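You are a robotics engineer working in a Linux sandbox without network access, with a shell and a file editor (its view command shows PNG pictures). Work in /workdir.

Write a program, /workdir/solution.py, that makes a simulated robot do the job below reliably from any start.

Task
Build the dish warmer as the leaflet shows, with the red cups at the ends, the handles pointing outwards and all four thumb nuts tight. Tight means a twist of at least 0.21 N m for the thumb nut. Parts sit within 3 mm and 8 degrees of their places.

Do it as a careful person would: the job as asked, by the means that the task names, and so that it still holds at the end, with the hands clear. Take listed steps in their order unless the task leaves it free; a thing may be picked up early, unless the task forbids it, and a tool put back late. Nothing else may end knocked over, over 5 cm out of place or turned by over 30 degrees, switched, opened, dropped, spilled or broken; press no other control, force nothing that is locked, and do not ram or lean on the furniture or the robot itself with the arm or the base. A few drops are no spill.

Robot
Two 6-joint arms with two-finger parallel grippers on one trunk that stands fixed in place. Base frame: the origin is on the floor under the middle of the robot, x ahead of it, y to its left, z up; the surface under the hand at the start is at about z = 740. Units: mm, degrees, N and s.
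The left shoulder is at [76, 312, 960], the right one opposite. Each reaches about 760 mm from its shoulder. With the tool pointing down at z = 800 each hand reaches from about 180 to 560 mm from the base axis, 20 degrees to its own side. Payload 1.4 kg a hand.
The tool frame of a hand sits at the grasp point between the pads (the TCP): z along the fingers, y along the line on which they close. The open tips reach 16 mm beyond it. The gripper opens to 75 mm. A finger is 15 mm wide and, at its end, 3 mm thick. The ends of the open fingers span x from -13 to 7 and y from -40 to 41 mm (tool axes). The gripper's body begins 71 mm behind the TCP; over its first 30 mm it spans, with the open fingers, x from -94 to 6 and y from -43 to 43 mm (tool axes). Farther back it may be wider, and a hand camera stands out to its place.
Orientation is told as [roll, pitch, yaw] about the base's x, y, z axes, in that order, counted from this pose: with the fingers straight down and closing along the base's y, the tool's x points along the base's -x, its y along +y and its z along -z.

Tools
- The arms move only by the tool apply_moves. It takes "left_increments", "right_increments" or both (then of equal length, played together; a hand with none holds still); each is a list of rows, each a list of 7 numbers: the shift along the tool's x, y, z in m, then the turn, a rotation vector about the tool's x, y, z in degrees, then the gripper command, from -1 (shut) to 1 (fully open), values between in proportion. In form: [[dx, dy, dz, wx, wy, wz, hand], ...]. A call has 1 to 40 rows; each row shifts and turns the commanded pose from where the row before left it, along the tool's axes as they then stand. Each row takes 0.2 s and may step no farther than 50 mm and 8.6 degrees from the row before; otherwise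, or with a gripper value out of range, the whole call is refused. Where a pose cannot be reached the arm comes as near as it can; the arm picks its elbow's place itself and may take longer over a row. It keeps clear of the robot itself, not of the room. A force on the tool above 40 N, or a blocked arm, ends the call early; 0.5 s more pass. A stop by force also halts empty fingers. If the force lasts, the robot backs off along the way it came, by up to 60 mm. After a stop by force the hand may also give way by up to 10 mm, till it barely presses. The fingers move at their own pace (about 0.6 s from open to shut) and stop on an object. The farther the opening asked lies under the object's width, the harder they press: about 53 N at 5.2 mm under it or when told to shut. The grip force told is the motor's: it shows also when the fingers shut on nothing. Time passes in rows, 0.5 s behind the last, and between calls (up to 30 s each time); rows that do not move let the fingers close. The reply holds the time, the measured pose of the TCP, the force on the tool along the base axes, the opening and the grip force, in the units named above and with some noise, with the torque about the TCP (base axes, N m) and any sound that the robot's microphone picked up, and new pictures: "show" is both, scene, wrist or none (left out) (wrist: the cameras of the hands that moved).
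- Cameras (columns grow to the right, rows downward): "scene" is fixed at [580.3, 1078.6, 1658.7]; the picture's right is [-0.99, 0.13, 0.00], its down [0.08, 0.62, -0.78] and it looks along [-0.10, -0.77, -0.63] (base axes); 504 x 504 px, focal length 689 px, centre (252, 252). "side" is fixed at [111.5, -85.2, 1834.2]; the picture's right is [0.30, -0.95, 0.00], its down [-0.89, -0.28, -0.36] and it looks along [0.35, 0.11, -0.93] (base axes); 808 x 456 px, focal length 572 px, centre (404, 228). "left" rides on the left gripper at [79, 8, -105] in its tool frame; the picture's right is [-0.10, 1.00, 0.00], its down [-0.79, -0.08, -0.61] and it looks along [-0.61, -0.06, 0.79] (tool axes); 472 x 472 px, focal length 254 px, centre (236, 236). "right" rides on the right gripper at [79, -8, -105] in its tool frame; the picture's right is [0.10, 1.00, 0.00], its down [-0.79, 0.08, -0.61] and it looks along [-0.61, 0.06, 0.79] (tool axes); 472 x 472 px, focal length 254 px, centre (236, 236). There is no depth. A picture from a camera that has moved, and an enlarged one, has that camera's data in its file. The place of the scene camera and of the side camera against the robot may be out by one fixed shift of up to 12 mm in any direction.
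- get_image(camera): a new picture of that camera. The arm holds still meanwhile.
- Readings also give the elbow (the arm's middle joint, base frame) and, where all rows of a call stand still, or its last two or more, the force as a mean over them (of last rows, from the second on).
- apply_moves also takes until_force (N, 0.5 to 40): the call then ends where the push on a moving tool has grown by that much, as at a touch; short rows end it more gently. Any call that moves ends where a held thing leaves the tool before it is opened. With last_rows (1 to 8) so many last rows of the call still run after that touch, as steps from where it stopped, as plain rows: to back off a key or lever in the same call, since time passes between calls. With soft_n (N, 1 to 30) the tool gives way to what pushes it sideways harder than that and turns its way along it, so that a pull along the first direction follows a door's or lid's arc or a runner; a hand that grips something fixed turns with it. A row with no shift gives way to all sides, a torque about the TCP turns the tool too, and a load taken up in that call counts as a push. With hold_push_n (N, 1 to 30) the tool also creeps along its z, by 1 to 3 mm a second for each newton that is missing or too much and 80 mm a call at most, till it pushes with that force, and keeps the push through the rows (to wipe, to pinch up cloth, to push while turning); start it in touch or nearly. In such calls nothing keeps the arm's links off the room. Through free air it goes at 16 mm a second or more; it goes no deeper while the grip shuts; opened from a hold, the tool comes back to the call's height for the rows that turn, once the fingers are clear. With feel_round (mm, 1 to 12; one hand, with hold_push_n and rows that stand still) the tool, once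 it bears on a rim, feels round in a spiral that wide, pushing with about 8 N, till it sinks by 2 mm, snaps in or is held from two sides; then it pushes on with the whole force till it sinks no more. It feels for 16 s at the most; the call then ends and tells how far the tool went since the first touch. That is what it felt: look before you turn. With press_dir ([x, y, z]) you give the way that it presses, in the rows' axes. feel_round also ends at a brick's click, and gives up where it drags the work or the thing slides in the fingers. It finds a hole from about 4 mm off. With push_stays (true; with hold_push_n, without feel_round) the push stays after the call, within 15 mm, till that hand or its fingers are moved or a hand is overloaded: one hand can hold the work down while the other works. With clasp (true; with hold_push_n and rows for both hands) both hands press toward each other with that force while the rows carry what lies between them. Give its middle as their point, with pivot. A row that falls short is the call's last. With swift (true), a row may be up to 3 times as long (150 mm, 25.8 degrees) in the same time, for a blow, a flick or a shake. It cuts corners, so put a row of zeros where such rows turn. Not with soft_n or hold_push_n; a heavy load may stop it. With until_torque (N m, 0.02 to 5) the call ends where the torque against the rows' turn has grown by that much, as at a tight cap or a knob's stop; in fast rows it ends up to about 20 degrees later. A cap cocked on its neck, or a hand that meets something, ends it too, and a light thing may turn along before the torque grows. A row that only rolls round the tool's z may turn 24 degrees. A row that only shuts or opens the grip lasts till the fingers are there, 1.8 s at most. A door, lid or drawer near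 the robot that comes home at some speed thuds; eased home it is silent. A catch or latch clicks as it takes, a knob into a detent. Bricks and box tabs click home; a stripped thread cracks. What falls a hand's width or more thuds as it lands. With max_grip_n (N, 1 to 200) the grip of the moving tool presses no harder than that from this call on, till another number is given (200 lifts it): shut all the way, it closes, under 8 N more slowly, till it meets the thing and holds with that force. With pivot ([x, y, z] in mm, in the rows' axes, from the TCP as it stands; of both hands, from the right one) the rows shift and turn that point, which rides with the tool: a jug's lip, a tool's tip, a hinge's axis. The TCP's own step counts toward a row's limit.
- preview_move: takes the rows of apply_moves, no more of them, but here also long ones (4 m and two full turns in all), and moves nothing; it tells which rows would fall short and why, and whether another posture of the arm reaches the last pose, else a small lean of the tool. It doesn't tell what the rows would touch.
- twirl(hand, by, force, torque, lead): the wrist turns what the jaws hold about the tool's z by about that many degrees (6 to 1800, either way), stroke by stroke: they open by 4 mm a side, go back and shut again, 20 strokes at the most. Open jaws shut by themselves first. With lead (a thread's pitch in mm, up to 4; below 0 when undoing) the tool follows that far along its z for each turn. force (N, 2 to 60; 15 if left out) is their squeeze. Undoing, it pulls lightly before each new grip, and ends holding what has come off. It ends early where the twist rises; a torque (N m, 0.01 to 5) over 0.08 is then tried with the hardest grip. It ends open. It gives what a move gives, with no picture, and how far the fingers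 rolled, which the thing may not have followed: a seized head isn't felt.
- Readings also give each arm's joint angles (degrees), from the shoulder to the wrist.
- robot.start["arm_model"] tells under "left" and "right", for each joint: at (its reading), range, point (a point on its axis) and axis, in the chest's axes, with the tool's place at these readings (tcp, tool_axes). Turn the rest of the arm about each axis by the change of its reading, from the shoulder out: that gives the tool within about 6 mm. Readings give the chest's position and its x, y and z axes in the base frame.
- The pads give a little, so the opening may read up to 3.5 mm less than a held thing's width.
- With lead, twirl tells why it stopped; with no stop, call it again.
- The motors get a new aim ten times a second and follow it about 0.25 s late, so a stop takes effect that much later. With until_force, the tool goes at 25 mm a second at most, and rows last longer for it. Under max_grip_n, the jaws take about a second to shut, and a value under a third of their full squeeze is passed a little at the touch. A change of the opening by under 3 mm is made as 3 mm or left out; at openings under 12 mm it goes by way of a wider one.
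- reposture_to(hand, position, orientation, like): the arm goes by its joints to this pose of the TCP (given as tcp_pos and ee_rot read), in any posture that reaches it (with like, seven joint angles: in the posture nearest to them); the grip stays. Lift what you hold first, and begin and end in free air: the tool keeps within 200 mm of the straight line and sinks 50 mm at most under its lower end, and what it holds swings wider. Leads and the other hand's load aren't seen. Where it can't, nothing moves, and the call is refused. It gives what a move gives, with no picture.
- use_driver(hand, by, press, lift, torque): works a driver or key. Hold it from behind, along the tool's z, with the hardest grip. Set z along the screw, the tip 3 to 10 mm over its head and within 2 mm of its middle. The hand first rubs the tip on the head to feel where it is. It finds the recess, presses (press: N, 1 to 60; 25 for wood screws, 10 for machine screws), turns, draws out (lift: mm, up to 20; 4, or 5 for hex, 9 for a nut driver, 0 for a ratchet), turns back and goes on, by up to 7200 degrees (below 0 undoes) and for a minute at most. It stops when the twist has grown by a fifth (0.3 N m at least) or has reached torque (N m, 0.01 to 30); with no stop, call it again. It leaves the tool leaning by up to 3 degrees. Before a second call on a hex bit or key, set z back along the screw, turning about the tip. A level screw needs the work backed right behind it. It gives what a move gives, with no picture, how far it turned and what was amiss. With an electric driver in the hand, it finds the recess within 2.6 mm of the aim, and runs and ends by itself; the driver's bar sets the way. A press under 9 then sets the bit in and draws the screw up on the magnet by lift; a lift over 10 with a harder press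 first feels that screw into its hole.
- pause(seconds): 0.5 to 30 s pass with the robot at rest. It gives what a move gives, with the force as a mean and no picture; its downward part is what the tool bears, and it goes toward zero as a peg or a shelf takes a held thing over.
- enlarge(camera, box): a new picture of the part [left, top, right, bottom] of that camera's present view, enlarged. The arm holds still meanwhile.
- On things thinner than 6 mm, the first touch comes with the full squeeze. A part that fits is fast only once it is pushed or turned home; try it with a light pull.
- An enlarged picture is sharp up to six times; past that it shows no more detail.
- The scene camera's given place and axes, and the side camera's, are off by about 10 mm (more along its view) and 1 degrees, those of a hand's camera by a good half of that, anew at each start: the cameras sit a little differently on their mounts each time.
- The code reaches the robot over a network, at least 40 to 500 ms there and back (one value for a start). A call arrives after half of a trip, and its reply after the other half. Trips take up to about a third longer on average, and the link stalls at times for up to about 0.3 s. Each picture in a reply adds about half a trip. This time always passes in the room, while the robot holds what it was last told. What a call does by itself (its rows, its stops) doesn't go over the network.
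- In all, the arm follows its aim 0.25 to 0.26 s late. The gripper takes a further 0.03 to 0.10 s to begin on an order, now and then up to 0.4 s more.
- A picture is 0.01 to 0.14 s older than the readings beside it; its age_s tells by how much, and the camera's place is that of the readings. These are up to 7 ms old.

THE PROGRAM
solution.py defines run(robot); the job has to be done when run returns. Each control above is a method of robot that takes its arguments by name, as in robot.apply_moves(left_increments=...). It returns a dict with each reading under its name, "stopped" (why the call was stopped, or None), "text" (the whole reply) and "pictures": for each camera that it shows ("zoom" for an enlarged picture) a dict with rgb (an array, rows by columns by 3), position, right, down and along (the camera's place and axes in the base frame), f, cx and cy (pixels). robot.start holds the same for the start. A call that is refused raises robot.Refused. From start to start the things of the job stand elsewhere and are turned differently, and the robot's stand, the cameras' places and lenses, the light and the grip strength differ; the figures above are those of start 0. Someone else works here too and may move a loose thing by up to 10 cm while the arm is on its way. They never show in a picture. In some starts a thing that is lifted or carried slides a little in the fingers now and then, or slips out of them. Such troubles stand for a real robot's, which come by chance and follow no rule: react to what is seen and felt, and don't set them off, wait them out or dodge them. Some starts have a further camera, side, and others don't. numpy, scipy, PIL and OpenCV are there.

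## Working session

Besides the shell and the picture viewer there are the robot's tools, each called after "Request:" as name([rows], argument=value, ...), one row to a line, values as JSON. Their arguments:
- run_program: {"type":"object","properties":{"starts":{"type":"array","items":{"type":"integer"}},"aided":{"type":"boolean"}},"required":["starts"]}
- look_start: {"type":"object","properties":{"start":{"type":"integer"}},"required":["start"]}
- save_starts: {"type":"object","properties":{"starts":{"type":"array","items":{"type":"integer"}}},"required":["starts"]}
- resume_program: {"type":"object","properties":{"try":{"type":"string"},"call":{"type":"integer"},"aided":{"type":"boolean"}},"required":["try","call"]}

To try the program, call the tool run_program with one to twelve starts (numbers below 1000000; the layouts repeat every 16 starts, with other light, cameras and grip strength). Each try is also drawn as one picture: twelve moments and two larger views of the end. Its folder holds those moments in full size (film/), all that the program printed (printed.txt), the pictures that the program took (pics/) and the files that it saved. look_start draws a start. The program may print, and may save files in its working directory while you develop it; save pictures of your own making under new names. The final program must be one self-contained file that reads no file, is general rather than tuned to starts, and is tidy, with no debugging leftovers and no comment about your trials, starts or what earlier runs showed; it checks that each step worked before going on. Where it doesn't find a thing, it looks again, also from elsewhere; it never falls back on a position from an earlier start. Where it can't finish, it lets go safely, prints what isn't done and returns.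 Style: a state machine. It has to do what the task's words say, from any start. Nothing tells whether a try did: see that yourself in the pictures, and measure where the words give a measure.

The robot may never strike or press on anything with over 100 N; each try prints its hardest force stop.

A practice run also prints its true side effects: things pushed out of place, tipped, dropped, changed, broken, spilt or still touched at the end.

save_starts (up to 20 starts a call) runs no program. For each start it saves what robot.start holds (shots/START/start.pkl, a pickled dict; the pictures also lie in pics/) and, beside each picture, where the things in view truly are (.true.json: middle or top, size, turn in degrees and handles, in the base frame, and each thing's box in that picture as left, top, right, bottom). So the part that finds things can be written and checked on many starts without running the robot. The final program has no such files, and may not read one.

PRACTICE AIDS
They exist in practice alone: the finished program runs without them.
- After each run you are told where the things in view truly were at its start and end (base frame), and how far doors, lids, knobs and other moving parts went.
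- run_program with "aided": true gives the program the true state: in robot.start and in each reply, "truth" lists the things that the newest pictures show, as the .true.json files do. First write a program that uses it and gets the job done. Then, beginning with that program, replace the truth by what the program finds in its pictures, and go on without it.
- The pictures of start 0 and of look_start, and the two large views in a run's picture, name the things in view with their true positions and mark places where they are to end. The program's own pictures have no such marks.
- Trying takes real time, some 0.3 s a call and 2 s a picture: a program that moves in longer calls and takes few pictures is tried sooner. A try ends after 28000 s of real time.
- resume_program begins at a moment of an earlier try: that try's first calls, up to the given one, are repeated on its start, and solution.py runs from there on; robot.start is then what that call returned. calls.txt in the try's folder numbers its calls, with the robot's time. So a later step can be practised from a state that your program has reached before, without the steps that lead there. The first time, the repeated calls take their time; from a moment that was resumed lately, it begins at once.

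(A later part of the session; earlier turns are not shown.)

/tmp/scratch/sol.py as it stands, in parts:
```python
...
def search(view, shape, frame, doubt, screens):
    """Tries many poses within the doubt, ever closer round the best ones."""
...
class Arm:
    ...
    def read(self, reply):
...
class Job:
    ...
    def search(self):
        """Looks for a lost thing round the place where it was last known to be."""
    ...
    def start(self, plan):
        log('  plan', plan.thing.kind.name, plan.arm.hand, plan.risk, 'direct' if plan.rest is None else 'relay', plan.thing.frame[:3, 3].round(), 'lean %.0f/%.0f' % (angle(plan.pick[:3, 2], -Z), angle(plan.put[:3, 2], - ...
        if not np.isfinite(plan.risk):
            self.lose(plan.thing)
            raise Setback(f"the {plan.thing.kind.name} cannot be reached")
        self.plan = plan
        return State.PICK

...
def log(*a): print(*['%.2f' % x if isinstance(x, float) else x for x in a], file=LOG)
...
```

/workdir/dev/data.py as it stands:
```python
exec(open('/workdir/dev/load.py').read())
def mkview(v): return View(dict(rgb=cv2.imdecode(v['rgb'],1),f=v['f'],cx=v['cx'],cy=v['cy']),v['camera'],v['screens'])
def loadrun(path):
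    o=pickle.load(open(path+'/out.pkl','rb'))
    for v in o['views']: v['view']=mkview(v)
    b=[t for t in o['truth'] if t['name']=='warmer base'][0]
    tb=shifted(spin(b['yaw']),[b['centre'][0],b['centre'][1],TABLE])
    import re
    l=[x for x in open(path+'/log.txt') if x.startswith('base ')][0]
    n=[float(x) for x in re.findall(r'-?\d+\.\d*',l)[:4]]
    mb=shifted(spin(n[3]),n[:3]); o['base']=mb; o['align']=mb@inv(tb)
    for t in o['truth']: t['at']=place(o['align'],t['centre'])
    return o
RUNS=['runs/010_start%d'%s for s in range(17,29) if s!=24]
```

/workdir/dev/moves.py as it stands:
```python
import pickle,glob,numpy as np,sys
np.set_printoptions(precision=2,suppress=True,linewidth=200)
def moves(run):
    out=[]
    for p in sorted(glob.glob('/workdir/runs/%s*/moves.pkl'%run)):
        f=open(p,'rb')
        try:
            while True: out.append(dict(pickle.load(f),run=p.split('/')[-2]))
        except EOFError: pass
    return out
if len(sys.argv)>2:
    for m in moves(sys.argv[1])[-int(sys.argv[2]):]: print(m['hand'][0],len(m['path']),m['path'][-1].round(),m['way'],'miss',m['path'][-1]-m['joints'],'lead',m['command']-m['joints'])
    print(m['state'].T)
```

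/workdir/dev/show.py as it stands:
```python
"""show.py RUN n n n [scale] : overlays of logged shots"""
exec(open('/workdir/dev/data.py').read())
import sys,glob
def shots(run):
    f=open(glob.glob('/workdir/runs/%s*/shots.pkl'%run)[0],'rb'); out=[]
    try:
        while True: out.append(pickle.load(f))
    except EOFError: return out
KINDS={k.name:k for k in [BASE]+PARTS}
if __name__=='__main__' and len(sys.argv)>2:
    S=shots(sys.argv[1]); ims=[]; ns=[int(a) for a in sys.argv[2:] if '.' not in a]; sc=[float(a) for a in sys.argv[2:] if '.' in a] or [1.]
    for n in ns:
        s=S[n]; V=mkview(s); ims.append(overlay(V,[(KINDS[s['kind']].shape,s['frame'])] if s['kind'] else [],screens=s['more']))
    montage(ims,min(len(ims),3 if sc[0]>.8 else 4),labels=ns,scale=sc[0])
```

```bash
cd /workdir; head -c 600 runs/041_start139/text.txt; echo; wc runs/041_start139/text.txt; ls runs/041_start139/film | head -20; grep -n "" runs/041_start139/text.txt | sed -n 148,153p | cut -c1-900; cat dev/devlog.py | head -48
```

```text
1 reposture_to []
2 apply_moves ["left joints allow a turn about the tool's z of: [100.0, -140.0]"]
3 apply_moves ["left joints allow a turn about the tool's z of: [100.0, -140.0]"]
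5 apply_moves ["left joints allow a turn about the tool's z of: [100.0, -140.0]"]
7 reposture_to []
8 apply_moves ["right joints allow a turn about the tool's z of: [150.0, -100.0]"]
9 apply_moves ["right joints allow a turn about the tool's z of: [150.0, -100.0]"]
11 apply_moves ["right joints allow a turn about the tool's z of: [150.0, -100.0]"]
13 apply_moves ["left joints allow a turn about the tool's z of: [11
  253  3355 20028 runs/041_start139/text.txt
00_0s.png
01_24s.png
02_47s.png
03_90s.png
04_138s.png
05_179s.png
06_230s.png
07_292s.png
08_366s.png
09_522s.png
10_644s.png
11_767s.png
148:260 apply_moves ["left joints allow a turn about the tool's z of: [110.0, -130.0]"]
149:263 apply_moves ["left joints allow a turn about the tool's z of: [180.0, -60.0]"]
150:266 apply_moves ["left joints allow a turn about the tool's z of: [40.0, -200.0]"]
151:269 apply_moves ["left joints allow a turn about the tool's z of: [130.0, -110.0]"]
152:272 apply_moves ["left joints allow a turn about the tool's z of: [100.0, -150.0]"]
153:273 apply_moves ["right joints allow a turn about the tool's z of: [50.0, -190.0]"]

# ---- dev only: logging, pictures, checkpoints
import pickle, time, sys, os, types
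np.set_printoptions(precision=2, suppress=True, linewidth=250)
LOG = open('log.txt', 'w', buffering=1); SHOTS = open('shots.pkl', 'wb'); TEXT = open('text.txt', 'w', buffering=1); DEV = dict(calls=0, shots=0, time=0)
def log(*a): print(*['%.2f' % x if isinstance(x, float) else x for x in a], file=LOG)
def keep(view, **k):
    return dict(rgb=cv2.imencode('.png', view.rgb)[1], f=view.f, cx=view.centre[0] + .5, cy=view.centre[1] + .5, camera=view.camera, screens=view.screens, **k)
def shot(view, kind=None, frame=None, screens=NOTHING, tag=''):
    pickle.dump(keep(view, kind=kind and kind.name, frame=frame, more=screens.astype(np.float32), tag=tag, call=DEV['calls']), SHOTS); SHOTS.flush(); DEV['shots'] += 1
    return '#%d' % (DEV['shots'] - 1)
def called(rig, name, arguments, reply):
    DEV['calls'] += 1; DEV['time'] = reply.get('time', DEV['time'])
    if 'left_tcp_pos' in reply: rig.last = {k: v for k, v in reply.items() if k not in ('pictures', 'truth')}
    rest = [l for l in reply['text'].split('\n') if not l.startswith(('left_', 'right_', 'chest', 'time'))]
    if name not in ('enlarge', 'get_image'): TEXT.write('%d %s %s\n' % (DEV['calls'], name, rest))
    if name == 'twirl' or reply.get('stopped'): log('    !!', name, reply.get('stopped'), '|', ' '.join(l for l in reply['text'].split('\n') if not l.startswith(('left_', 'right_', 'chest', 'time')))[:400])
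    for k in reply:
        if 'sound' in k or 'heard' in k: log('    !! sound', k, reply[k])
ALLKINDS = lambda: [BASE] + PARTS + BOARDS
class P(pickle.Pickler):
    def persistent_id(self, o):
        if isinstance(o, Kind): return 'K%d' % (ALLKINDS().index(o) if o.name != 'base' else 0)
        if isinstance(o, type) and globals().get(o.__name__) is o and o.__module__ == __name__: return 'C' + o.__name__
        if o is DEV.get('robot'): return 'R'
        if o is DEV['robot'].Refused: return 'X'
        if isinstance(o, State): return 'S' + o.name
    def reducer_override(self, o):
        if not isinstance(o, type) and type(o).__module__ == __name__ and hasattr(o, '__dict__') and not callable(o):
            return object.__new__, (type(o),), {k: v for k, v in o.__dict__.items() if k not in ('views',)}
        return NotImplemented
class U(pickle.Unpickler):
    def persistent_load(self, p):
        return ALLKINDS()[int(p[1:])] if p[0] == 'K' else globals()[p[1:]] if p[0] == 'C' else State[p[1:]] if p[0] == 'S' else DEV['robot'].Refused if p == 'X' else DEV['robot']
def checkpoint(job, state):
    DEV['robot'] = job.rig.robot
    log('==', state.name, 'call', DEV['calls'], 't', DEV['time'], 'cpu', time.process_time())
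    if state.name in ('CHOOSE', 'FIT', 'TIGHTEN', 'SURVEY'):
        with open('state%04d.pkl' % DEV['calls'], 'wb') as f: P(f).dump((job, state, DEV['calls']))
def resumed(robot):
    DEV['robot'] = robot
    if robot.start.get('time', 0) > 0.5:
        job, state, DEV['calls'] = U(open(open('/workdir/dev/resume.txt').read().strip(), 'rb')).load()
        mend(job)
        for a in job.arms: a.posture = list(robot.start[a.hand + '_joint angles']) if a.hand + '_joint angles' in robot.start else getattr(a, 'posture', None)
        return job, state
    return Job(robot), State.CALIBRATE
MOVES = open('moves.pkl', 'wb')
```

```bash
cd /workdir; s(){ echo "--- $1 $2"; sed -n "$2p" runs/041_start$1/log.txt | sed 's/np.float64//g; s/array//g' | cut -c1-185; }; s 133 150,166; s 119 1228,1242; s 134 490,506; s 134 666,692
```

```text
--- 133 150,166
== CHOOSE call 129 t 222.40 cpu 33.48
  plan blue cup left 0.02 direct [527. 226. 758.] lean 0/0 put [339. -32. 778.]
== PICK call 129 t 222.40 cpu 33.79
    left 22 free miss [-0.96 -0.46 -0.26  0.09  0.29  0.27] lead [-0.33  1.03 -0.81  0.31  0.85  1.16] F [-10.3, 2.7, -0.5] w 61.20
    track blue cup sup 0.77 seen 1.00 ev 134 [-7.48  7.47 -1.02 -0.16  0.02 -0.02] #43
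    left 5 free miss [ 1.47 -0.92  0.64 -0.05  0.04 -0.13] lead [-0.29  0.93  1.46 -1.24  0.06  0.71] F [1.8, -1.0, 3.0] w 61.20
    left 2 touch miss [ 1.1  -0.89  2.02 -0.21 -0.43 -0.23] lead [-0.04  1.66  0.43 -0.44  0.1  -0.99] F [0.3, -0.8, 2.1] w 61.20
    left 1 touch miss [ 0.63 -1.15  2.58 -0.03 -0.18 -0.03] lead [-0.12  1.5  -0.04  0.48  0.86 -0.7 ] F [-4.0, 0.3, 2.1] w 61.20
    gripped [0.0] 47
SETBACK the fingers have missed the blue cup
== RECOVER call 136 t 236.80 cpu 34.01
    left 7 touch miss [ 0.05 -1.26 -0.07 -0.09  0.03 -0.2 ] lead [-0.11 -1.96 -0.99  0.65  0.1  -0.09] F [0.1, 0.3, -2.6] w 8.00
== CHOOSE call 141 t 243.30 cpu 34.03
== SEARCH call 141 t 243.30 cpu 34.03
    left 31 free miss [-0.29 -1.02 -0.84  0.36  0.1  -0.13] lead [-0.56 -0.68  0.6  -0.73 -1.29 -0.8 ] F [3.8, 1.4, 1.0] w 0.00
  likely [((0.18), ([527., 226., 758.])), ((0.4), ([339., -32., 764.])), ((0.4), ([339., -32., 768.]))]
  searched blue cup [((0.65), ([530., 284., 754.]), 2)]
--- 119 1228,1242
    wrench moved 1.9 twist 0.59 w 26.10 53.00
    right 3 free miss [ 0.35 -0.33  1.03  0.    0.14 -0.01] lead [ 0.12 -1.42 -0.76  0.31  0.07  0.11] F [-0.7, -0.2, -4.3] w 46.00
== CHOOSE call 827 t 1825.20 cpu 83.05
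  plan thumb nut right 0.09 direct [ 518. -549.  755.] lean 22/23 put [ 293. -148.  861.]
== PICK call 827 t 1825.20 cpu 83.52
    right 23 free miss [-2.79 -2.22  1.29 -0.24  0.26 -0.13] lead [ 0.02  1.54 -1.35 -0.95  0.61  1.05] F [-9.6, 4.4, 0.3] w 42.10
    track thumb nut sup 0.79 seen 1.00 ev 95 [-0.9  -1.92  1.55 -0.67 -0.67 -0.01] #326
    right 5 free miss [ 1.14  0.14  2.82 -0.06 -0.33  0.06] lead [-0.04  1.58  0.69 -0.77 -0.76 -0.02] F [1.2, -0.8, 2.9] w 42.10
    right 3 touch miss [ 0.63 -0.67  1.99 -0.4  -0.35 -0.05] lead [-0.03  1.69  0.24 -0.25  0.67 -0.01] F [1.8, -0.3, 3.3] w 42.10
    gripped [0.0] 27.60
SETBACK the fingers have missed the thumb nut
== RECOVER call 833 t 1839.60 cpu 83.65
    right 7 touch miss [-0.77  0.95 -1.45 -0.11 -0.17  0.1 ] lead [-0.06 -1.47 -2.21  1.61  0.    0.05] F [-0.9, -0.8, -3.6] w 7.90
== CHOOSE call 838 t 1847.50 cpu 83.67
== SEARCH call 838 t 1847.50 cpu 83.68
--- 134 490,506
== PICK call 306 t 625.10 cpu 49.69
    left 11 free miss [-5.18  3.11 -2.15  0.39  0.01  0.19] lead [ 0.27  2.36 -3.57  2.04 -1.22  0.4 ] F [-9.9, -6.5, -0.7] w 33.90
    track pillar sup 0.83 seen 1.00 ev 95 [ 1.61 -0.74 -3.34 -6.06 -2.82 -6.16] #141
    left 5 free miss [-1.59 -0.19 -1.86  0.5   0.16  0.11] lead [ 0.17  2.26 -1.42  0.78 -1.35  1.14] F [-9.1, -5.9, 1.7] w 33.90
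    left 2 touch miss [-2.54  0.09  4.28  0.21  0.26 -0.08] lead [ 0.07  2.37 -2.11  0.46 -1.2   0.64] F [-7.7, -5.6, 2.3] w 33.90
    left 2 touch miss [ 1.82  1.81  1.52  0.66 -0.48  0.04] lead [ 0.22  1.82 -1.56  0.07 -1.17 -0.65] F [-11.3, -7.4, 2.8] w 33.90
    gripped [17.5] 20
    left 6 free miss [22.25 12.83 -2.54  3.63 -5.38 -0.23] lead [-0.43  0.73 -0.25  6.95  0.8   0.81] F [-10.1, -10.2, -0.9] w 17.50
SETBACK an arm has not got where it was sent
== RECOVER call 314 t 642.20 cpu 49.79
    !! apply_moves stopped in row 8 (left hand): the force on the tool passed its limit at 40 N (the readings are from after the stop); the commanded pose is now the measured one | left
SETBACK stopped in row 8 (left hand): the force on the tool passed its limit at 40 N (the readings are from after the stop); the commanded pose is now the measured one
== RECOVER call 315 t 644.50 cpu 49.79
    left 6 touch miss [16.61  6.81  8.31  3.06 -4.32 -0.23] lead [-0.68 -0.53 -0.96  6.29  0.04  1.14] F [-2.1, -4.3, -4.2] w 17.50
== CHOOSE call 318 t 649.30 cpu 49.80
== SET_DOWN call 318 t 649.30 cpu 49.83
    left 19 free miss [-3.8  -1.86 -6.37  0.39  1.1   0.  ] lead [-0.17  0.35  0.8  -0.9   0.65 -0.33] F [3.7, 0.6, 0.6] w 17.50
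--- 134 666,692
  grid risk 1.06
    right 12 free miss [-0.5   1.37  0.05  0.35 -0.28  0.06] lead [-0.18 -0.67 -1.37  0.75 -0.43  0.92] F [1.1, -0.4, -3.3] w 28.60
    left 14 free miss [ 2.28 -4.53 -0.73 -0.28 -1.12 -0.42] lead [-0.14  2.24 -3.33  1.7   0.75 -0.87] F [-13.8, 5.7, -1.2] w 35.70
    right 12 free miss [-1.89  2.84 -5.45 -0.26  0.43  0.05] lead [-0.16  0.77 -1.29 -0.57  0.6   0.53] F [-9.6, -1.9, 0.2] w 35.60
    track grid sup 0.80 seen 0.49 ev 229 [ 9.31  1.44 -0.49 -0.   -0.83  0.06] #186
    track grid sup 0.86 seen 0.48 ev 239 [ 0.89 -1.06 -1.29 -0.17 -1.27 -0.11] #187
    !! apply_moves stopped in row 8 (left hand): the force on the tool passed its limit at 40 N (the readings are from after the stop); the commanded pose is now the measured one | left
SETBACK stopped in row 8 (left hand): the force on the tool passed its limit at 40 N (the readings are from after the stop); the commanded pose is now the measured one
== RECOVER call 417 t 871.60 cpu 57.30
    left 7 touch miss [12.63 -4.53 26.54 -1.93 -4.96 -0.1 ] lead [ 0.31  2.36 -5.18  5.6   0.13 -0.88] F [12.1, -5.6, 1.4] w 43.70
    right 7 touch miss [-0.02  0.24 -0.22  0.11  0.29 -0.06] lead [ 0.27 -2.45 -0.32  0.08  0.15  0.7 ] F [-1.5, -0.4, -3.5] w 43.50
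== CHOOSE call 425 t 884.80 cpu 57.32
== LIFT_GRID call 425 t 884.80 cpu 57.32
  grid risk 1.06
    right 11 free miss [ 1.68 -0.88  3.09  0.14 -0.33  0.16] lead [-0.12 -1.2   1.69  0.17 -0.59 -0.52] F [3.9, -2.1, 2.7] w 43.50
    left 2 free miss [ 5.93 -0.9   4.11 -0.62 -1.64  0.  ] lead [ 0.38  2.29 -2.45  1.38  0.93 -0.91] F [-11.2, 5.1, -0.6] w 35.70
    right 12 free miss [-1.98 -1.48 -0.33 -0.19  0.34  0.18] lead [ 0.32  1.52 -1.58 -0.88  0.87  1.09] F [-11.9, -2.6, -0.2] w 35.60
    track grid sup 0.82 seen 0.44 ev 196 [ 9.69 -2.16 -1.07 -0.08 -1.14 -0.2 ] #188
    track grid sup 0.86 seen 0.48 ev 243 [ 0.67 -0.48 -0.94 -0.04 -1.33 -0.07] #189
    left 5 free miss [ 2.14 -1.44  1.87 -0.46 -0.8  -0.32] lead [-0.24  2.63 -3.48  1.25 -0.61  0.57] F [-2.9, 0.4, 1.6] w 35.70
    right 5 free miss [-0.55  0.21  2.9   0.17 -0.39 -0.32] lead [-0.26  2.22 -0.51 -0.09 -0.06  0.45] F [0.4, 0.5, 2.6] w 35.60
    !! apply_moves stopped in row 6 (left hand): the force on the tool passed its limit at 40 N (the readings are from after the stop); the commanded pose is now the measured one | left
SETBACK stopped in row 6 (left hand): the force on the tool passed its limit at 40 N (the readings are from after the stop); the commanded pose is now the measured one
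== RECOVER call 434 t 901.90 cpu 57.49
    left 7 touch miss [11.53 -3.99 32.74 -1.98 -5.    0.22] lead [ 0.31  3.02 -5.33  5.09  0.88 -0.58] F [11.7, -3.3, 0.2] w 43.70
    right 7 touch miss [ 2.6  -0.38  7.58  0.33 -0.92 -0.05] lead [ 0.38 -1.3  -0.96  0.81  0.14  0.84] F [-1.3, -0.6, -2.7] w 43.50
== CHOOSE call 442 t 914.70 cpu 57.51
```

```bash
cd /workdir; cat > /tmp/t3.py <<'E'
import sys; sys.argv=['x']
exec(open('/workdir/dev/moves.py').read())
np.set_printoptions(precision=1,suppress=True,linewidth=200)
M=moves('039')+moves('040')+moves('041')
for m in M:
    l=m['command']-m['joints']
    if abs(l[3])>3.6 and m['run']!='040_start121': print(m['run'],m['call'],m['hand'],'free' if m['free'] else 'touch','at',m['joints'],'goal',m['path'][-1],'lead',l)
E
python3 /tmp/t3.py | cut -c1-200 | tail -40; python3 - <<'E'
import pickle
s=pickle.load(open('/workdir/shots/'+sorted(__import__('os').listdir('/workdir/shots'))[0]+'/start.pkl','rb'))
print(s['arm_model']['left']['range'])
E
```

```text
039_start102 330 left free at [-32.1  73.1  29.1  78.2  46.  101.7] goal [-32.1  72.4  30.   82.5  45.7 101.3] lead [-0.2  0.7 -0.1  5.   0.6  0.5]
039_start102 331 left touch at [-34.1  66.6  25.4  78.2  46.3 104.4] goal [-34.   67.9  26.   86.   46.1 104.4] lead [-0.2 -0.9 -0.5  8.5  0.7  0.7]
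040_start109 349 left touch at [ 28.4   9.5 119.1  51.6  69.7  94.1] goal [ 28.6  11.1 120.7  48.5  69.7  94.4] lead [ 0.4  2.6  0.5 -3.9 -0.8 -0.5]
040_start109 352 left touch at [ 28.4   9.2 119.4  51.1  69.6  93.2] goal [ 28.5  11.2 121.2  47.8  69.7  94. ] lead [ 0.4  2.8  0.7 -4.1  0.1 -0. ]
040_start109 358 left touch at [ 28.2   8.8 119.9  50.3  69.2  92.1] goal [ 28.4  10.7 122.3  46.6  69.5  92.7] lead [ 0.4  2.8  1.2 -4.5 -0.6 -0.2]
041_start129 419 left touch at [  44.5   53.6   62.5   69.1   50.4 -102.1] goal [  44.8   53.3   62.5   64.6   49.6 -102.4] lead [ 0.5  0.9 -1.  -3.8 -1.7 -1. ]
041_start130 237 left free at [  51.8   68.6   24.7   74.5   88.4 -102.5] goal [  51.8   69.    26.    79.2   88.3 -102.6] lead [ 0.1 -1.8  0.2  5.4 -0.  -0.1]
041_start130 240 left touch at [  51.6   61.2   24.8   76.4   88.5 -102.4] goal [  51.8   59.5   26.    81.9   88.5 -102.5] lead [-0.1 -3.7  1.9  6.2  0.   0.8]
041_start131 416 left touch at [ 57.1  25.7 108.6   0.   72.3  13.9] goal [ 56.7  26.8 108.1   3.   72.3  14.1] lead [-0.2  2.1 -1.6  3.7  0.8 -0.6]
041_start134 314 left free at [-31.1  74.4  26.6  76.2  46.2 100.7] goal [-31.2  73.8  27.4  82.4  46.1 100.7] lead [-0.4  0.7 -0.2  6.9  0.8  0.8]
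041_start134 316 left touch at [-33.3  65.4  27.7  78.6  45.9 103.9] goal [-33.7  67.   26.   84.2  46.  104.2] lead [-0.7 -0.5 -1.   6.3  0.   1.1]
041_start134 420 left touch at [ 22.6  64.1  30.1  54.8  97.3 -19.4] goal [ 22.7  68.6  26.   59.7  97.4 -19.4] lead [ 0.3  2.4 -5.2  5.6  0.1 -0.9]
041_start134 437 left touch at [ 22.7  64.9  30.2  51.6  97.6 -19.7] goal [ 22.8  70.1  26.   56.   97.6 -19.5] lead [ 0.3  3.  -5.3  5.1  0.9 -0.6]
041_start134 515 left touch at [ 22.7  54.4  29.9  67.   96.6 -19. ] goal [ 22.7  58.8  26.   70.2  96.6 -18.9] lead [ 0.3  2.3 -5.   4.   0.  -0.7]
[[-148.0, 173.0], [-88.0, 118.0], [0.0, 0.0], [2.0, 175.0], [-88.0, 88.0], [2.0, 178.0], [-118.0, 118.0]]
```

```bash
cd /workdir; cat > /tmp/t3.py <<'E'
import sys; sys.argv=['x']
exec(open('/workdir/dev/moves.py').read())
np.set_printoptions(precision=1,suppress=True,linewidth=200)
M=moves('038')+moves('039')+moves('040')+moves('041')
print(len(M))
c=np.array([m['command'] for m in M]); j=np.array([m['joints'] for m in M]); l=c-j
print('J4 bins'); 
for lo in range(70,88,3):
    k=(c[:,3]>=lo)&(c[:,3]<lo+3); print(lo,k.sum(),(l[k,3]>3).sum(), l[k,3].mean().round(2))
print('J3 bins')
for lo in range(20,40,2):
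    k=(c[:,2]>=lo)&(c[:,2]<lo+2)
    if k.sum(): print(lo,k.sum(),'lead3',np.percentile(l[k,2],[5,50,95]),'lead4',np.percentile(l[k,3],[5,50,95]),'min j3',j[k,2].min().round(1))
print([ (m['run'][4:],m['call'],m['joints'].round().tolist(),(m['command']-m['joints']).round(1).tolist()) for m in M if m['command'][3]>74 and m['command'][2]<36][:14])
print()
for m in M:
    if m['run']=='041_start134' and m['hand']=='left' and (305<m['call']<320 or 412<m['call']<440): print(m['call'],len(m['path']),m['joints'],'cmd',m['command'])
E
python3 /tmp/t3.py | sed 's/), (/\n/g' | cut -c1-200; grep -E "^(31[0-9]|41[4-9]|420) " runs/041_start134/text.txt | cut -c1-420
```

```text
15184
J4 bins
70 162 2 0.46
73 375 0 0.21
76 503 0 0.25
79 315 1 0.69
82 149 4 0.87
85 159 1 0.79
J3 bins
22 2 lead3 [-2.5 -2.3 -2.1] lead4 [3.7 3.9 4. ] min j3 24.3
24 16 lead3 [-6.1 -3.6  0.2] lead4 [-0.3  2.7  6.3] min j3 24.6
26 7 lead3 [-4.  -0.5  2. ] lead4 [-1.1  2.3  6.8] min j3 24.8
28 12 lead3 [-3.1 -0.5  1. ] lead4 [-1.4  0.5  3.2] min j3 27.5
30 13 lead3 [-3.4 -1.6  3. ] lead4 [-1.6  0.6  1.4] min j3 25.5
32 19 lead3 [-3.3 -0.7  0.6] lead4 [-1.  -0.2  1.2] min j3 31.3
34 21 lead3 [-2.2 -1.   0.9] lead4 [-0.8  0.5  1.5] min j3 32.7
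36 23 lead3 [-2.1 -0.4  0.8] lead4 [-1.3 -0.3  1.6] min j3 35.4
38 35 lead3 [-2.2 -0.4  1.9] lead4 [-1.6 -0.5  1.3] min j3 36.2
[('start87', 537, [66.0, 62.0, 35.0, 75.0, 113.0, -108.0], [0.0, 1.8, -1.5, 1.1, 0.0, 0.0]
'start102', 324, [-32.0, 70.0, 36.0, 79.0, 46.0, 100.0], [0.0, 1.2, -0.8, 0.6, -1.4, 1.1]
'start102', 330, [-32.0, 73.0, 29.0, 78.0, 46.0, 102.0], [-0.2, 0.7, -0.1, 5.0, 0.6, 0.5]
'start102', 331, [-34.0, 67.0, 25.0, 78.0, 46.0, 104.0], [-0.2, -0.9, -0.5, 8.5, 0.7, 0.7]
'start99', 526, [70.0, 65.0, 32.0, 76.0, 110.0, -111.0], [0.3, 1.1, -1.3, 0.6, 1.4, -0.8]
'start99', 536, [71.0, 64.0, 33.0, 74.0, 111.0, -111.0], [0.0, 1.6, -1.7, 1.2, 0.1, 0.1]
'start117', 475, [71.0, 67.0, 28.0, 77.0, 111.0, -112.0], [-0.0, -0.0, 0.7, -0.3, 1.2, -1.0]
'start117', 496, [70.0, 67.0, 26.0, 78.0, 111.0, -112.0], [0.1, -1.1, 4.6, -2.0, 0.0, 0.0]
'start124', 576, [68.0, 65.0, 32.0, 76.0, 108.0, -112.0], [0.1, 0.4, 0.3, -0.3, 1.2, -0.9]
'start130', 231, [52.0, 69.0, 33.0, 73.0, 89.0, -103.0], [0.4, 2.0, -2.4, 1.3, 0.8, -0.9]
'start130', 237, [52.0, 69.0, 25.0, 75.0, 88.0, -102.0], [0.1, -1.8, 0.2, 5.4, -0.0, -0.1]
'start130', 240, [52.0, 61.0, 25.0, 76.0, 89.0, -102.0], [-0.1, -3.7, 1.9, 6.2, 0.0, 0.8]
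'start131', 525, [70.0, 64.0, 33.0, 75.0, 110.0, -111.0], [0.0, 0.7, -0.4, 0.2, 1.1, -0.8]
'start131', 540, [71.0, 63.0, 35.0, 74.0, 110.0, -111.0], [0.0, 1.0, -1.2, 0.7, -0.0, 0.1])]

308 11 [-29.8  58.7  54.1  63.8  52.   89.7] cmd [-29.5  61.   50.6  65.8  50.8  90.1]
310 5 [-29.3  71.4  44.8  66.7  46.3  97.9] cmd [-29.1  73.7  43.4  67.4  44.9  99. ]
311 2 [-29.4  72.2  44.2  67.1  46.1  98.4] cmd [-29.4  74.6  42.1  67.5  44.9  99. ]
312 2 [-29.3  73.2  43.   66.   46.1  98. ] cmd [-29.   75.1  41.5  66.1  44.9  97.3]
314 6 [-31.1  74.4  26.6  76.2  46.2 100.7] cmd [-31.5  75.2  26.3  83.1  47.  101.5]
316 6 [-33.3  65.4  27.7  78.6  45.9 103.9] cmd [-34.   64.8  26.7  84.9  46.  105. ]
319 19 [17.5 42.7 98.6 15.  49.2 67.8] cmd [17.4 43.1 99.4 14.1 49.8 67.5]
420 7 [ 22.6  64.1  30.1  54.8  97.3 -19.4] cmd [ 22.9  66.5  24.9  60.4  97.4 -20.2]
428 2 [ 22.7  69.   30.8  52.6  97.5 -19.7] cmd [ 23.   71.3  28.4  54.   98.4 -20.6]
433 5 [ 22.4  76.8  28.4  48.1  97.1 -18.8] cmd [ 22.2  79.4  24.9  49.3  96.4 -18.3]
437 7 [ 22.7  64.9  30.2  51.6  97.6 -19.7] cmd [ 23.   67.9  24.9  56.7  98.5 -20.3]
310 apply_moves ["left joints allow a turn about the tool's z of: [10.0, -20.0]"]
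311 apply_moves ["left joints allow a turn about the tool's z of: [10.0, -20.0]"]
312 apply_moves ["left joints allow a turn about the tool's z of: [20.0, -20.0]"]
313 apply_moves ["left joints allow a turn about the tool's z of: [20.0, -20.0]"]
314 apply_moves ["left joints allow a turn about the tool's z of: [10.0, 0.0]"]
315 apply_moves ["left joints allow a turn about the tool's z of: [10.0, 0.0]", 'stops so far: 1, the hardest at 40 N', 'stopped in row 8 (left hand): the force on the tool passed its limit at 40 N (the readings are from after the stop); the commanded pose is now the measured one']
316 apply_moves ["left joints allow a turn about the tool's z of: [10.0, 0.0]", 'stops so far: 1, the hardest at 40 N']
317 reposture_to ['stops so far: 1, the hardest at 40 N']
318 reposture_to ['stops so far: 1, the hardest at 40 N']
319 apply_moves ["left joints allow a turn about the tool's z of: [50.0, -190.0]", 'stops so far: 1, the hardest at 40 N']
414 apply_moves ["right joints allow a turn about the tool's z of: [100.0, -130.0]", 'stops so far: 1, the hardest at 40 N']
417 apply_moves ["left joints allow a turn about the tool's z of: [140.0, -100.0]", "right joints allow a turn about the tool's z of: [100.0, -130.0]", 'stops so far: 2, the hardest at 40 N', 'stopped in row 8 (left hand): the force on the tool passed its limit at 40 N (the readings are from after the stop); the commanded pose is now the measured one']
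418 apply_moves ["left joints allow a turn about the tool's z of: [140.0, -100.0]", 'stops so far: 2, the hardest at 40 N']
419 apply_moves ["left joints allow a turn about the tool's z of: [140.0, -100.0]", 'stops so far: 2, the hardest at 40 N']
420 apply_moves ["left joints allow a turn about the tool's z of: [140.0, -100.0]", 'stops so far: 2, the hardest at 40 N']
```

```bash
cd /workdir; s(){ echo "--- $1 $2"; sed -n "$2p" runs/041_start$1/log.txt | sed 's/np.float64//g; s/array//g' | grep -vE "^==|likely|searched" | cut -c1-165; }; s 140 394,472 | grep -E "plan|track|touch miss|5 free|SETB|gripped" | grep -v " 7 touch"; s 130 818,831; grep -h "grid risk" runs/039*/log.txt runs/04[01]*/log.txt | awk '{printf "%s ",$3}'
```

```text
  plan tea light left 0.46 direct [717. 394. 748.] lean 45/45 put [316.  82. 792.]
    track tea light sup 0.74 seen 1.00 ev 73 [ 4.17  2.02  3.36  0.44 -0.83  0.01] #120
    left 5 free miss [-2.09 -1.37 -1.57 -0.1   0.42 -0.05] lead [ 0.15  1.62  0.   -0.79  0.    0.05] F [-0.9, 0.0, 2.7] w 51.50
    left 2 touch miss [ 2.65  2.32  7.    0.06 -0.67  0.12] lead [-0.06  1.59 -0.37 -1.09  0.07 -0.01] F [-7.7, -0.6, 2.1] w 51.50
    left 2 touch miss [-1.68 -0.03 -4.05  0.18  0.45  0.13] lead [ 0.18 -0.68  0.48 -0.73  0.56 -0.04] F [12.5, 1.9, -1.0] w 51.50
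    left 2 touch miss [ 2.76  2.39  9.11  0.15 -0.96  0.09] lead [-0.06  0.38 -1.19  0.96 -0.81 -0.07] F [-8.8, -0.9, 0.0] w 51.50
    left 3 touch miss [-1.73  0.43 -4.27  0.08  0.34  0.39] lead [ 0.22  1.17  0.21 -0.44  0.49 -0.6 ] F [3.8, 0.7, 1.3] w 51.50
SETBACK the fingers do not get down round the tea light
  plan tea light left 0.82 relay [721. 395. 748.] lean 45/45 put [478. 173. 763.]
    left 15 free miss [-1.2  -1.77  1.17 -0.16  0.38 -0.12] lead [ 0.12  1.45 -0.91 -1.52  0.96  0.87] F [-12.4, -1.3, 1.2] w 52.40
    track tea light sup 0.80 seen 1.00 ev 79 [ 0.97  0.    3.53  0.45 -0.9   0.  ] #123
    left 5 free miss [-2.36  0.3  -2.6   0.12  0.63 -0.17] lead [-0.21  1.31  0.47 -1.11  0.    0.51] F [-1.5, -0.7, 1.7] w 52.40
    left 2 touch miss [ 3.31 -0.19  4.73  0.19 -0.68 -0.11] lead [-0.07  1.26  0.64 -0.84 -0.04 -0.9 ] F [0.9, -1.0, 2.3] w 52.40
    left 2 touch miss [-0.8  -0.04 -2.01 -0.11 -0.02  0.07] lead [-0.22 -2.07 -0.04 -0.16  0.04 -0.69] F [15.8, 1.1, -3.6] w 52.40
    left 1 touch miss [ 2.28 -0.2   5.92  0.15 -0.89 -0.19] lead [-0.03  2.13 -1.86  1.57  0.09  0.67] F [-14.9, -1.3, 2.0] w 52.40
    left 2 touch miss [-2.6  -0.52 -1.5  -0.07  0.6   0.02] lead [-0.02  1.56 -0.68  0.36  0.83 -0.78] F [-9.6, -1.6, 1.7] w 52.40
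SETBACK the fingers do not get down round the tea light
    left 15 free miss [ 0.46 -2.52 -2.23  0.12  0.5  -0.37] lead [-0.58 -1.63  1.01 -1.25 -1.01 -1.  ] F [6.5, 0.3, -1.7] w 0.00
  plan tea light left 1.01 relay [720. 395. 748.] lean 45/45 put [476. 158. 763.]
    track tea light sup 0.71 seen 1.00 ev 71 [ 1.65 -1.11  3.31  0.6  -0.9  -0.  ] #126
    left 5 free miss [-5.59 -0.05 -4.88 -0.37  1.03  0.06] lead [ 0.36  1.91 -1.02 -0.69  0.2  -0.69] F [-14.3, -1.0, 1.9] w 52.40
    left 2 touch miss [ 0.1   2.23  5.22  0.33 -0.25  0.08] lead [ 0.37  2.08 -1.56 -0.77  0.7   0.55] F [-13.6, -2.1, 2.0] w 52.40
    left 2 touch miss [ 3.83  2.16  8.16  0.03 -1.06  0.03] lead [ 0.43  1.71 -0.57 -0.62 -0.67 -0.82] F [-5.8, 1.1, 2.2] w 52.40
    left 3 touch miss [ 0.29  2.44 -0.89  0.21 -0.05  0.24] lead [ 0.39 -0.7   0.99 -0.71  0.66 -0.08] F [9.6, 2.0, 0.0] w 52.40
    left 1 touch miss [ 2.91  2.25  8.15  0.05 -0.96  0.23] lead [ 0.41 -1.54 -1.11  1.01 -0.85 -0.69] F [-0.6, 0.5, -3.1] w 52.40
SETBACK the fingers do not get down round the tea light
    left 5 free miss [-0.31  3.41 -0.21  0.41 -0.15  0.56] lead [ 0.01  1.5  -1.62  1.45 -1.23  1.05] F [-9.9, -6.6, -1.9] w 0.00
  plan tea light left 1.22 relay [721. 394. 748.] lean 45/45 put [478.  98. 763.]
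    track tea light sup 0.75 seen 1.00 ev 74 [ 1.19 -0.67  3.4   0.57 -0.89  0.  ] #129
    left 5 free miss [-4.34  0.25 -6.98 -0.12  0.93  0.09] lead [ 0.07  1.31 -0.36 -0.63 -0.03  0.01] F [-8.6, -1.0, 1.6] w 51.80
    left 1 touch miss [ 5.95  1.76 10.6   0.22 -1.45  0.02] lead [ 0.08  1.55  0.09 -0.7   0.04 -0.05] F [-1.9, -0.5, 2.6] w 51.80
    left 3 touch miss [-0.18  0.15  0.38 -0.12  0.03  0.13] lead [ 0.27 -2.15  0.7  -0.86  0.01 -0.65] F [14.8, 2.0, -2.1] w 51.80
    left 1 touch miss [ 2.09  1.21  4.58  0.11 -0.66  0.04] lead [ 0.08  1.69 -1.14  1.06  0.01  0.76] F [-16.0, -2.5, 2.7] w 51.80
    gripped [36.0] 38
    track tea light sup 0.76 seen 0.81 ev 62 [ 2.52  1.01 -0.35  1.02  0.81 -0.  ] #130
    left 15 free miss [-0.62  2.19 -2.08  0.38  0.15  0.37] lead [ 0.35  1.1   0.4  -0.61 -1.27  0.9 ] F [-0.3, 0.0, 2.7] w 36.00
--- 130 818,831
  plan handle right 0.11 direct [ 565. -243.  753.] lean 15/15 put [ 350. -222.  845.]
    left 10 free miss [-0.36  0.97 -1.01  0.03 -0.05  0.28] lead [ 0.01 -0.96 -1.34  0.99 -0.88  0.83] F [-0.4, 0.0, -4.4] w 31.50
    right 7 free miss [-1.24 -1.53  2.69  0.06 -0.23 -0.22] lead [-0.05  2.04 -1.96  1.01 -0.83 -0.84] F [-10.8, 1.2, -0.6] w 28.50
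    track handle sup 0.83 seen 1.00 ev 204 [-2.16 -1.1  -0.19 -1.31 -0.56 -0.31] #227
    right 5 free miss [-1.23  0.43  1.18 -0.14 -0.04 -0.07] lead [ 0.14  1.75  0.06 -0.57  0.69  0.68] F [0.7, -1.1, 2.0] w 28.50
    right 2 touch miss [-0.37 -0.56  6.61  0.05 -0.13 -0.01] lead [-0.16  2.13 -0.27 -1.42 -0.81 -0.75] F [-6.7, -0.2, 3.3] w 28.50
    right 2 touch miss [-0.46  0.34  8.95 -0.04 -0.14  0.06] lead [ 0.19  2.37 -0.19 -1.74 -0.04  0.02] F [-7.3, 0.3, 3.9] w 28.50
    right 2 touch miss [-0.64 -0.24 11.08 -0.04 -0.14 -0.04] lead [ 0.01  2.63  0.72 -2.01 -0.05 -0.01] F [1.2, 0.9, 5.8] w 28.50
    right 2 touch miss [-0.49 -0.22 11.91 -0.04 -0.14 -0.04] lead [ 0.01  2.67 -0.05 -2.17 -0.05 -0.02] F [-4.2, -0.2, 6.9] w 28.50
SETBACK the fingers do not get down round the handle
inf 0.63 inf 0.33 0.93 inf 0.29 inf 0.28 0.30 inf 0.33 inf 0.29 inf 0.32 0.77 inf 0.28 inf 0.32 0.31 inf 0.42 inf 0.35 inf 0.34 inf 0.31 inf 0.29 inf 0.48 inf 0.28 inf 0.33 inf 0.29 inf 0.46 inf 0.44 1.06 1.06 0.98 0.97 0.78 inf 0.37 inf 0.29 0.99 inf 0.32 
```

```bash
cd /workdir; s(){ echo "--- $1 $2"; sed -n "$2p" runs/041_start$1/log.txt | sed 's/np.float64//g; s/array//g' | grep -vE "^==|likely" | cut -c1-150; }; s 129 640,714 | grep -E "plan|offset|stuck|SETB|lowest|in hand" | awk '!/in hand/ || NR%12==2'; s 140 705,780 | grep -E "plan|offset|stuck|SETB|lowest|in hand" | awk '!/in hand/ || NR%12==2'; s 144 175,250 | grep -E "plan|offset|stuck|SETB|lowest|in hand" | awk '!/in hand/ || NR%12==2'
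```

```text
    in hand [-14.51  -1.83  30.53] [-0.64 -0.07  0.77]
    offset [  6.18   5.05 115.04] tilt 173.91
    lowest 2
    offset [-1.64 -0.26 99.87] tilt 179.29
    offset [ 5.57 -4.12 86.  ] tilt 178.63
    stuck 90.60 [ 5.4  -4.04 87.82] trim [0. 0. 0.]
    offset [ 4.96 -0.13 91.22] tilt 178.08
    stuck 90.60 [ 5.01 -0.15 90.79] trim [-3.78  2.83  0.  ]
    offset [ 2.62  1.55 91.39] tilt 177.53
    stuck 90.60 [ 2.67  1.53 90.84] trim [-5.    2.93  0.  ]
    offset [-4.66  4.98 72.61] tilt 178.93
    stuck 90.60 [-4.86  5.05 76.81] trim [-5.    1.86  0.  ]
    offset [-10.34   0.61  76.43] tilt 178.80
    stuck 90.60 [-10.34   0.61  76.43] trim [-1.6  -1.68  0.  ]
    offset [-11.6   -6.38  67.56] tilt 175.79
    stuck 90.60 [-11.6   -6.38  67.56] trim [ 5.   -2.11  0.  ]
    offset [-12.25  -6.66  65.24] tilt 175.58
    stuck 90.60 [-12.25  -6.66  65.24] trim [5.   2.36 0.  ]
    offset [-11.14  -4.83  71.61] tilt 175.29
    stuck 90.60 [-11.14  -4.83  71.61] trim [5. 5. 0.]
    offset [-11.71  -5.13  66.6 ] tilt 175.66
    stuck 90.60 [-11.71  -5.13  66.6 ] trim [5. 5. 0.]
SETBACK the pillar does not go into its seat
    in hand [-0.17 -0.04 18.85] [ 0.53 -0.   -0.85]
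    offset [  6.43   3.46 114.38] tilt 2.59
    lowest 2
    offset [-0.76 -0.29 98.17] tilt 0.40
    offset [ 1.47 -3.38 94.55] tilt 1.73
    stuck 90.60 [ 1.64 -3.26 91.78] trim [0. 0. 0.]
    offset [ 1.44 -3.24 95.95] tilt 2.78
    stuck 90.60 [ 1.71 -3.14 92.2 ] trim [-1.15  2.28  0.  ]
    offset [-0.87 -3.21 95.44] tilt 3.19
    stuck 90.60 [-0.61 -3.14 92.05] trim [-2.34  4.48  0.  ]
    offset [ 0.64 -5.03 95.57] tilt 3.84
    stuck 90.60 [ 0.92 -5.   92.09] trim [-1.91  5.    0.  ]
    offset [-1.2  -4.45 95.48] tilt 3.52
    stuck 90.60 [-0.95 -4.41 92.06] trim [-2.56  5.    0.  ]
    offset [ 1.88 -8.   94.44] tilt 4.09
    stuck 90.60 [ 1.88 -8.   94.44] trim [-1.89  5.    0.  ]
    offset [-1.77 -5.91 92.89] tilt 4.23
    stuck 90.60 [-1.63 -5.91 91.29] trim [-3.21  5.    0.  ]
    offset [-1.63 -6.13 93.14] tilt 3.43
    stuck 90.60 [-1.5  -6.11 91.36] trim [-2.07  5.    0.  ]
    offset [-1.   -6.79 92.37] tilt 4.39
    stuck 90.60 [-0.89 -6.8  91.13] trim [-1.02  5.    0.  ]
SETBACK the pillar does not go into its seat
    in hand [-3.03 -0.06  8.83] [ 0.01 -0.01 -1.  ]
    offset [ 4.96 -3.92 30.13] tilt 1.02
    lowest 0
    offset [ 1.96 -0.39 11.86] tilt 0.53
    offset [ 0.2  -1.28  3.1 ] tilt 0.38
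    stuck 4 [ 0.2  -1.28  3.1 ] trim [0. 0. 0.]
    offset [-1.64 -0.85  3.62] tilt 0.90
    stuck 4 [-1.64 -0.85  3.62] trim [-0.14  0.9   0.  ]
    offset [-0.64 -1.87  3.34] tilt 1.12
    stuck 4 [-0.64 -1.87  3.34] trim [1.01 1.49 0.  ]
    offset [2.47 0.5  3.47] tilt 0.78
    stuck 4 [2.47 0.5  3.47] trim [1.46 2.8  0.  ]
    offset [2.44 0.05 3.71] tilt 0.39
    stuck 4 [2.44 0.05 3.71] trim [-0.27  2.45  0.  ]
    offset [-1.43 -0.18  3.93] tilt 0.90
    stuck 4 [-1.43 -0.18  3.93] trim [-1.98  2.42  0.  ]
    offset [-2.09  0.26  4.  ] tilt 1.52
    stuck 4 [-2.09  0.26  4.  ] trim [-0.98  2.54  0.  ]
    offset [ 2.69 -0.72  3.77] tilt 0.94
    stuck 4 [ 2.69 -0.72  3.77] trim [0.49 2.36 0.  ]
    offset [1.95 1.   3.93] tilt 1.39
    stuck 4 [1.95 1.   3.93] trim [-1.39  2.87  0.  ]
SETBACK the blue cup does not go into its seat
```

```bash
cd /workdir; cat > /tmp/t3.py <<'E'
import sys; sys.argv=['x']
exec(open('/workdir/dev/moves.py').read())
np.set_printoptions(precision=2,suppress=True,linewidth=200,floatmode='fixed',sign=' ')
import re
def show(run,lo,hi,hand='left'):
    for m in moves(run):
        if m['hand']==hand and lo<=m['call']<=hi and len(m['path'])<=5: print(m['call'],len(m['path']),'need',(m['path'][-1]-m['before'])[1:4],'moved',(m['joints']-m['before'])[1:4],'left',(m['path'][-1]-m['joints'])[1:4],'lead',(m['command']-m['joints'])[1:4],'at',m['joints'][1:4].round())
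L=open('/workdir/runs/041_start140/log.txt').read().split('\n')
c=[int(re.search(r'call (\d+)',l)[1]) for l in L[394:470] if l.startswith('== PICK')]
for k in c[:4]: show('041_start140',k,k+8); print()
show('040_start117',299,307); print(); show('040_start112',450,458,'right')
E
python3 /tmp/t3.py
```

```text
275 5 need [ 12.69 -12.37   0.55] moved [ 12.40 -11.67   0.57] left [ 0.28 -0.70 -0.02] lead [ 1.62  0.00 -0.79] at [ 74.00  42.00  16.00]
276 2 need [ 1.27 -0.37 -1.33] moved [ 1.01 -1.10 -1.01] left [ 0.26  0.73 -0.32] lead [ 1.59 -0.37 -1.09] at [ 75.00  40.00  15.00]
277 2 need [ 0.03  1.85 -1.21] moved [ 0.27  2.07 -1.25] left [-0.24 -0.22  0.04] lead [-0.68  0.48 -0.73] at [ 75.00  42.00  14.00]
278 2 need [-0.03 -1.29  0.90] moved [-0.84 -1.20  0.65] left [ 0.82 -0.09  0.25] lead [ 0.38 -1.19  0.96] at [ 75.00  41.00  14.00]
279 3 need [ 0.66  1.06 -0.76] moved [ 0.82  1.56 -1.09] left [-0.16 -0.49  0.33] lead [ 1.17  0.21 -0.44] at [ 75.00  43.00  13.00]

292 5 need [ 11.34 -10.49  -1.25] moved [ 11.36 -10.26  -0.91] left [-0.02 -0.23 -0.34] lead [ 1.31  0.47 -1.11] at [ 75.00  40.00  17.00]
293 2 need [ 0.97  0.08 -1.64] moved [ 1.04 -0.77 -1.57] left [-0.07  0.84 -0.07] lead [ 1.26  0.64 -0.84] at [ 76.00  40.00  15.00]
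294 2 need [-0.46  2.09 -0.93] moved [-0.60  2.83 -1.53] left [ 0.13 -0.74  0.61] lead [-2.07 -0.04 -0.16] at [ 75.00  42.00  14.00]
295 1 need [ 0.34 -1.53  1.19] moved [-0.45 -0.78  0.32] left [ 0.80 -0.76  0.86] lead [ 2.13 -1.86  1.57] at [ 75.00  42.00  14.00]
296 2 need [ 0.71 -0.06  0.25] moved [ 0.49  0.42  0.60] left [ 0.23 -0.48 -0.35] lead [ 1.56 -0.68  0.36] at [ 75.00  42.00  15.00]

309 5 need [ 11.95 -11.63  -0.56] moved [11.37 -9.91 -0.63] left [ 0.58 -1.72  0.08] lead [ 1.91 -1.02 -0.69] at [ 74.00  42.00  16.00]
310 2 need [ 1.57 -1.42 -1.22] moved [ 0.83 -0.96 -1.22] left [ 0.74 -0.46  0.00] lead [ 2.08 -1.56 -0.77] at [ 75.00  41.00  15.00]
311 2 need [ 0.88 -0.25 -0.35] moved [ 0.50 -0.78 -0.50] left [ 0.38  0.53  0.15] lead [ 1.71 -0.57 -0.62] at [ 76.00  40.00  14.00]
312 3 need [-0.07  2.00 -0.88] moved [ 0.20  1.71 -0.94] left [-0.26  0.29  0.06] lead [-0.70  0.99 -0.71] at [ 76.00  42.00  14.00]
313 1 need [-0.31 -0.13  0.52] moved [-0.98 -0.12  0.21] left [ 0.67 -0.01  0.30] lead [-1.54 -1.11  1.01] at [ 75.00  42.00  14.00]

326 5 need [ 11.63 -11.43  -0.24] moved [ 11.65 -10.37  -0.38] left [-0.02 -1.06  0.14] lead [ 1.31 -0.36 -0.63] at [ 75.00  41.00  16.00]
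327 1 need [ 0.97 -0.76 -1.15] moved [ 0.76 -1.95 -1.22] left [ 0.21  1.19  0.07] lead [ 1.55  0.09 -0.70] at [ 76.00  39.00  15.00]
328 3 need [-0.43  3.49 -1.59] moved [-0.49  3.50 -1.50] left [ 0.06 -0.00 -0.09] lead [-2.15  0.70 -0.86] at [ 75.00  43.00  13.00]
329 1 need [ 0.34 -0.94  0.56] moved [-0.02 -0.91  0.21] left [ 0.36 -0.04  0.35] lead [ 1.69 -1.14  1.06] at [ 75.00  42.00  14.00]

303 5 need [ 7.49 -0.42 -6.99] moved [ 7.20 -0.63 -6.68] left [ 0.28  0.21 -0.31] lead [ 1.55  0.91 -1.08] at [ 56.00  68.00  21.00]
304 3 need [ 1.24  0.78 -1.85] moved [ 0.70  1.08 -2.08] left [ 0.54 -0.30  0.24] lead [ 1.81  0.40 -0.53] at [ 57.00  69.00  19.00]
305 2 need [ 0.62 -0.06 -0.08] moved [-0.01  0.12 -0.11] left [ 0.63 -0.18  0.03] lead [ 1.90 -0.38  0.00] at [ 57.00  69.00  19.00]
306 2 need [ 0.71  0.01 -0.24] moved [ 0.11  0.01 -0.62] left [ 0.60  0.00  0.38] lead [ 1.87 -0.20 -0.39] at [ 57.00  69.00  18.00]
307 2 need [ 0.50  0.56 -0.08] moved [-0.09  1.39 -0.10] left [ 0.59 -0.83  0.02] lead [ 1.86 -0.13 -0.01] at [ 57.00  70.00  18.00]

454 5 need [ 6.45  1.18 -7.93] moved [ 5.84  1.49 -7.55] left [ 0.61 -0.30 -0.38] lead [ 1.88  0.40 -1.15] at [ 59.00  64.00  36.00]
455 3 need [ 1.59  0.18 -1.85] moved [ 1.49  0.42 -1.02] left [ 0.10 -0.24 -0.83] lead [ 1.39  0.46 -1.60] at [ 61.00  65.00  35.00]
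456 2 need [ 0.53 -1.19 -0.33] moved [ 0.32 -1.84 -0.05] left [ 0.21  0.66 -0.28] lead [ 1.50 -0.44 -1.05] at [ 61.00  63.00  35.00]
457 2 need [-0.10  1.80 -1.12] moved [-0.69  1.28 -1.32] left [ 0.59  0.52  0.21] lead [-1.49  1.22 -0.56] at [ 60.00  64.00  34.00]
458 3 need [ 0.28  1.78 -0.74] moved [ 0.14  0.22 -0.27] left [ 0.14  1.56 -0.47] lead [ 1.42  2.26 -1.24] at [ 60.00  64.00  34.00]
```

```bash
cd /workdir; sed -n 712,745p runs/041_start140/log.txt | grep -E "plan|track|touch" | cut -c1-150 | head -16; n=$(sed -n 712,780p runs/041_start140/log.txt | grep -oE "#[0-9]+" | tr -d '#' | tr '\n' ' '); echo $n; set -- $n; python3 dev/show.py 041_start140 $3 $4 $5 $6 $7 $8 ${15} ${16} 0.75
```

```text
    track pillar sup 0.81 seen 0.65 ev 36 [ 0.01 -0.61  0.51 -1.    0.18  0.04] #200
    track base sup 0.64 seen 0.16 ev 77 [-1.08 -0.4  -2.17 -0.38  0.02 -0.72] #201
    track pillar sup 0.87 seen 0.67 ev 39 [-0.02  0.02 -0.3  -0.05  0.04 -0.  ] #202
    track base sup 0.77 seen 0.07 ev 122 [-0.44 -0.59 -0.68 -0.29  0.85  0.38] #203
    left 8 touch miss [ 3.18  1.83 11.73  0.74 -1.53 -0.27] lead [ 0.03  2.23  1.11 -1.8  -0.79 -0.12] F [-2.4, 0.5, 6.7] w 17.40
    track pillar sup 0.84 seen 0.72 ev 38 [ 0.02 -0.06 -0.39 -0.23 -0.04 -0.  ] #204
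    track base sup 0.77 seen 0.06 ev 100 [ 1.15  0.61 -1.74  0.12  0.04  0.18] #205
    left 34 touch miss [ 4.96  2.01 16.88  1.37 -2.5  -0.58] lead [-0.37 -0.06  1.3  -2.14 -1.95  0.67] F [2.0, -6.2, 5.1] w 17.40
    track pillar sup 0.81 seen 0.72 ev 36 [ 0.06  0.   -0.19 -0.07 -0.02 -0.  ] #206
    track base sup 0.78 seen 0.05 ev 89 [ 1.5   0.43 -0.21  0.16 -0.18  0.03] #207
    left 37 touch miss [ 5.59  0.81 18.25  1.55 -2.8  -0.72] lead [-0.53 -0.15  1.6  -2.35 -2.28  0.73] F [-0.2, -7.5, 5.2] w 17.40
    track pillar sup 0.83 seen 0.70 ev 38 [ 0.15  0.04 -0.08  0.05 -0.22 -0.  ] #208
    track base sup 0.80 seen 0.05 ev 93 [ 0.38  0.34 -0.5   0.21  0.02  0.19] #209
    left 46 touch miss [ 7.04  1.41 20.25  1.71 -3.46 -0.79] lead [-0.48  0.11  1.44 -2.07 -2.89  0.63] F [1.2, -6.4, 5.1] w 17.40
    track pillar sup 0.88 seen 0.68 ev 39 [ 0.17  0.02  0.12  0.1  -0.23 -0.  ] #210
200 201 202 203 204 205 206 207 208 209 210 211 212 213 214 215 216 217 218 219 220 221
```

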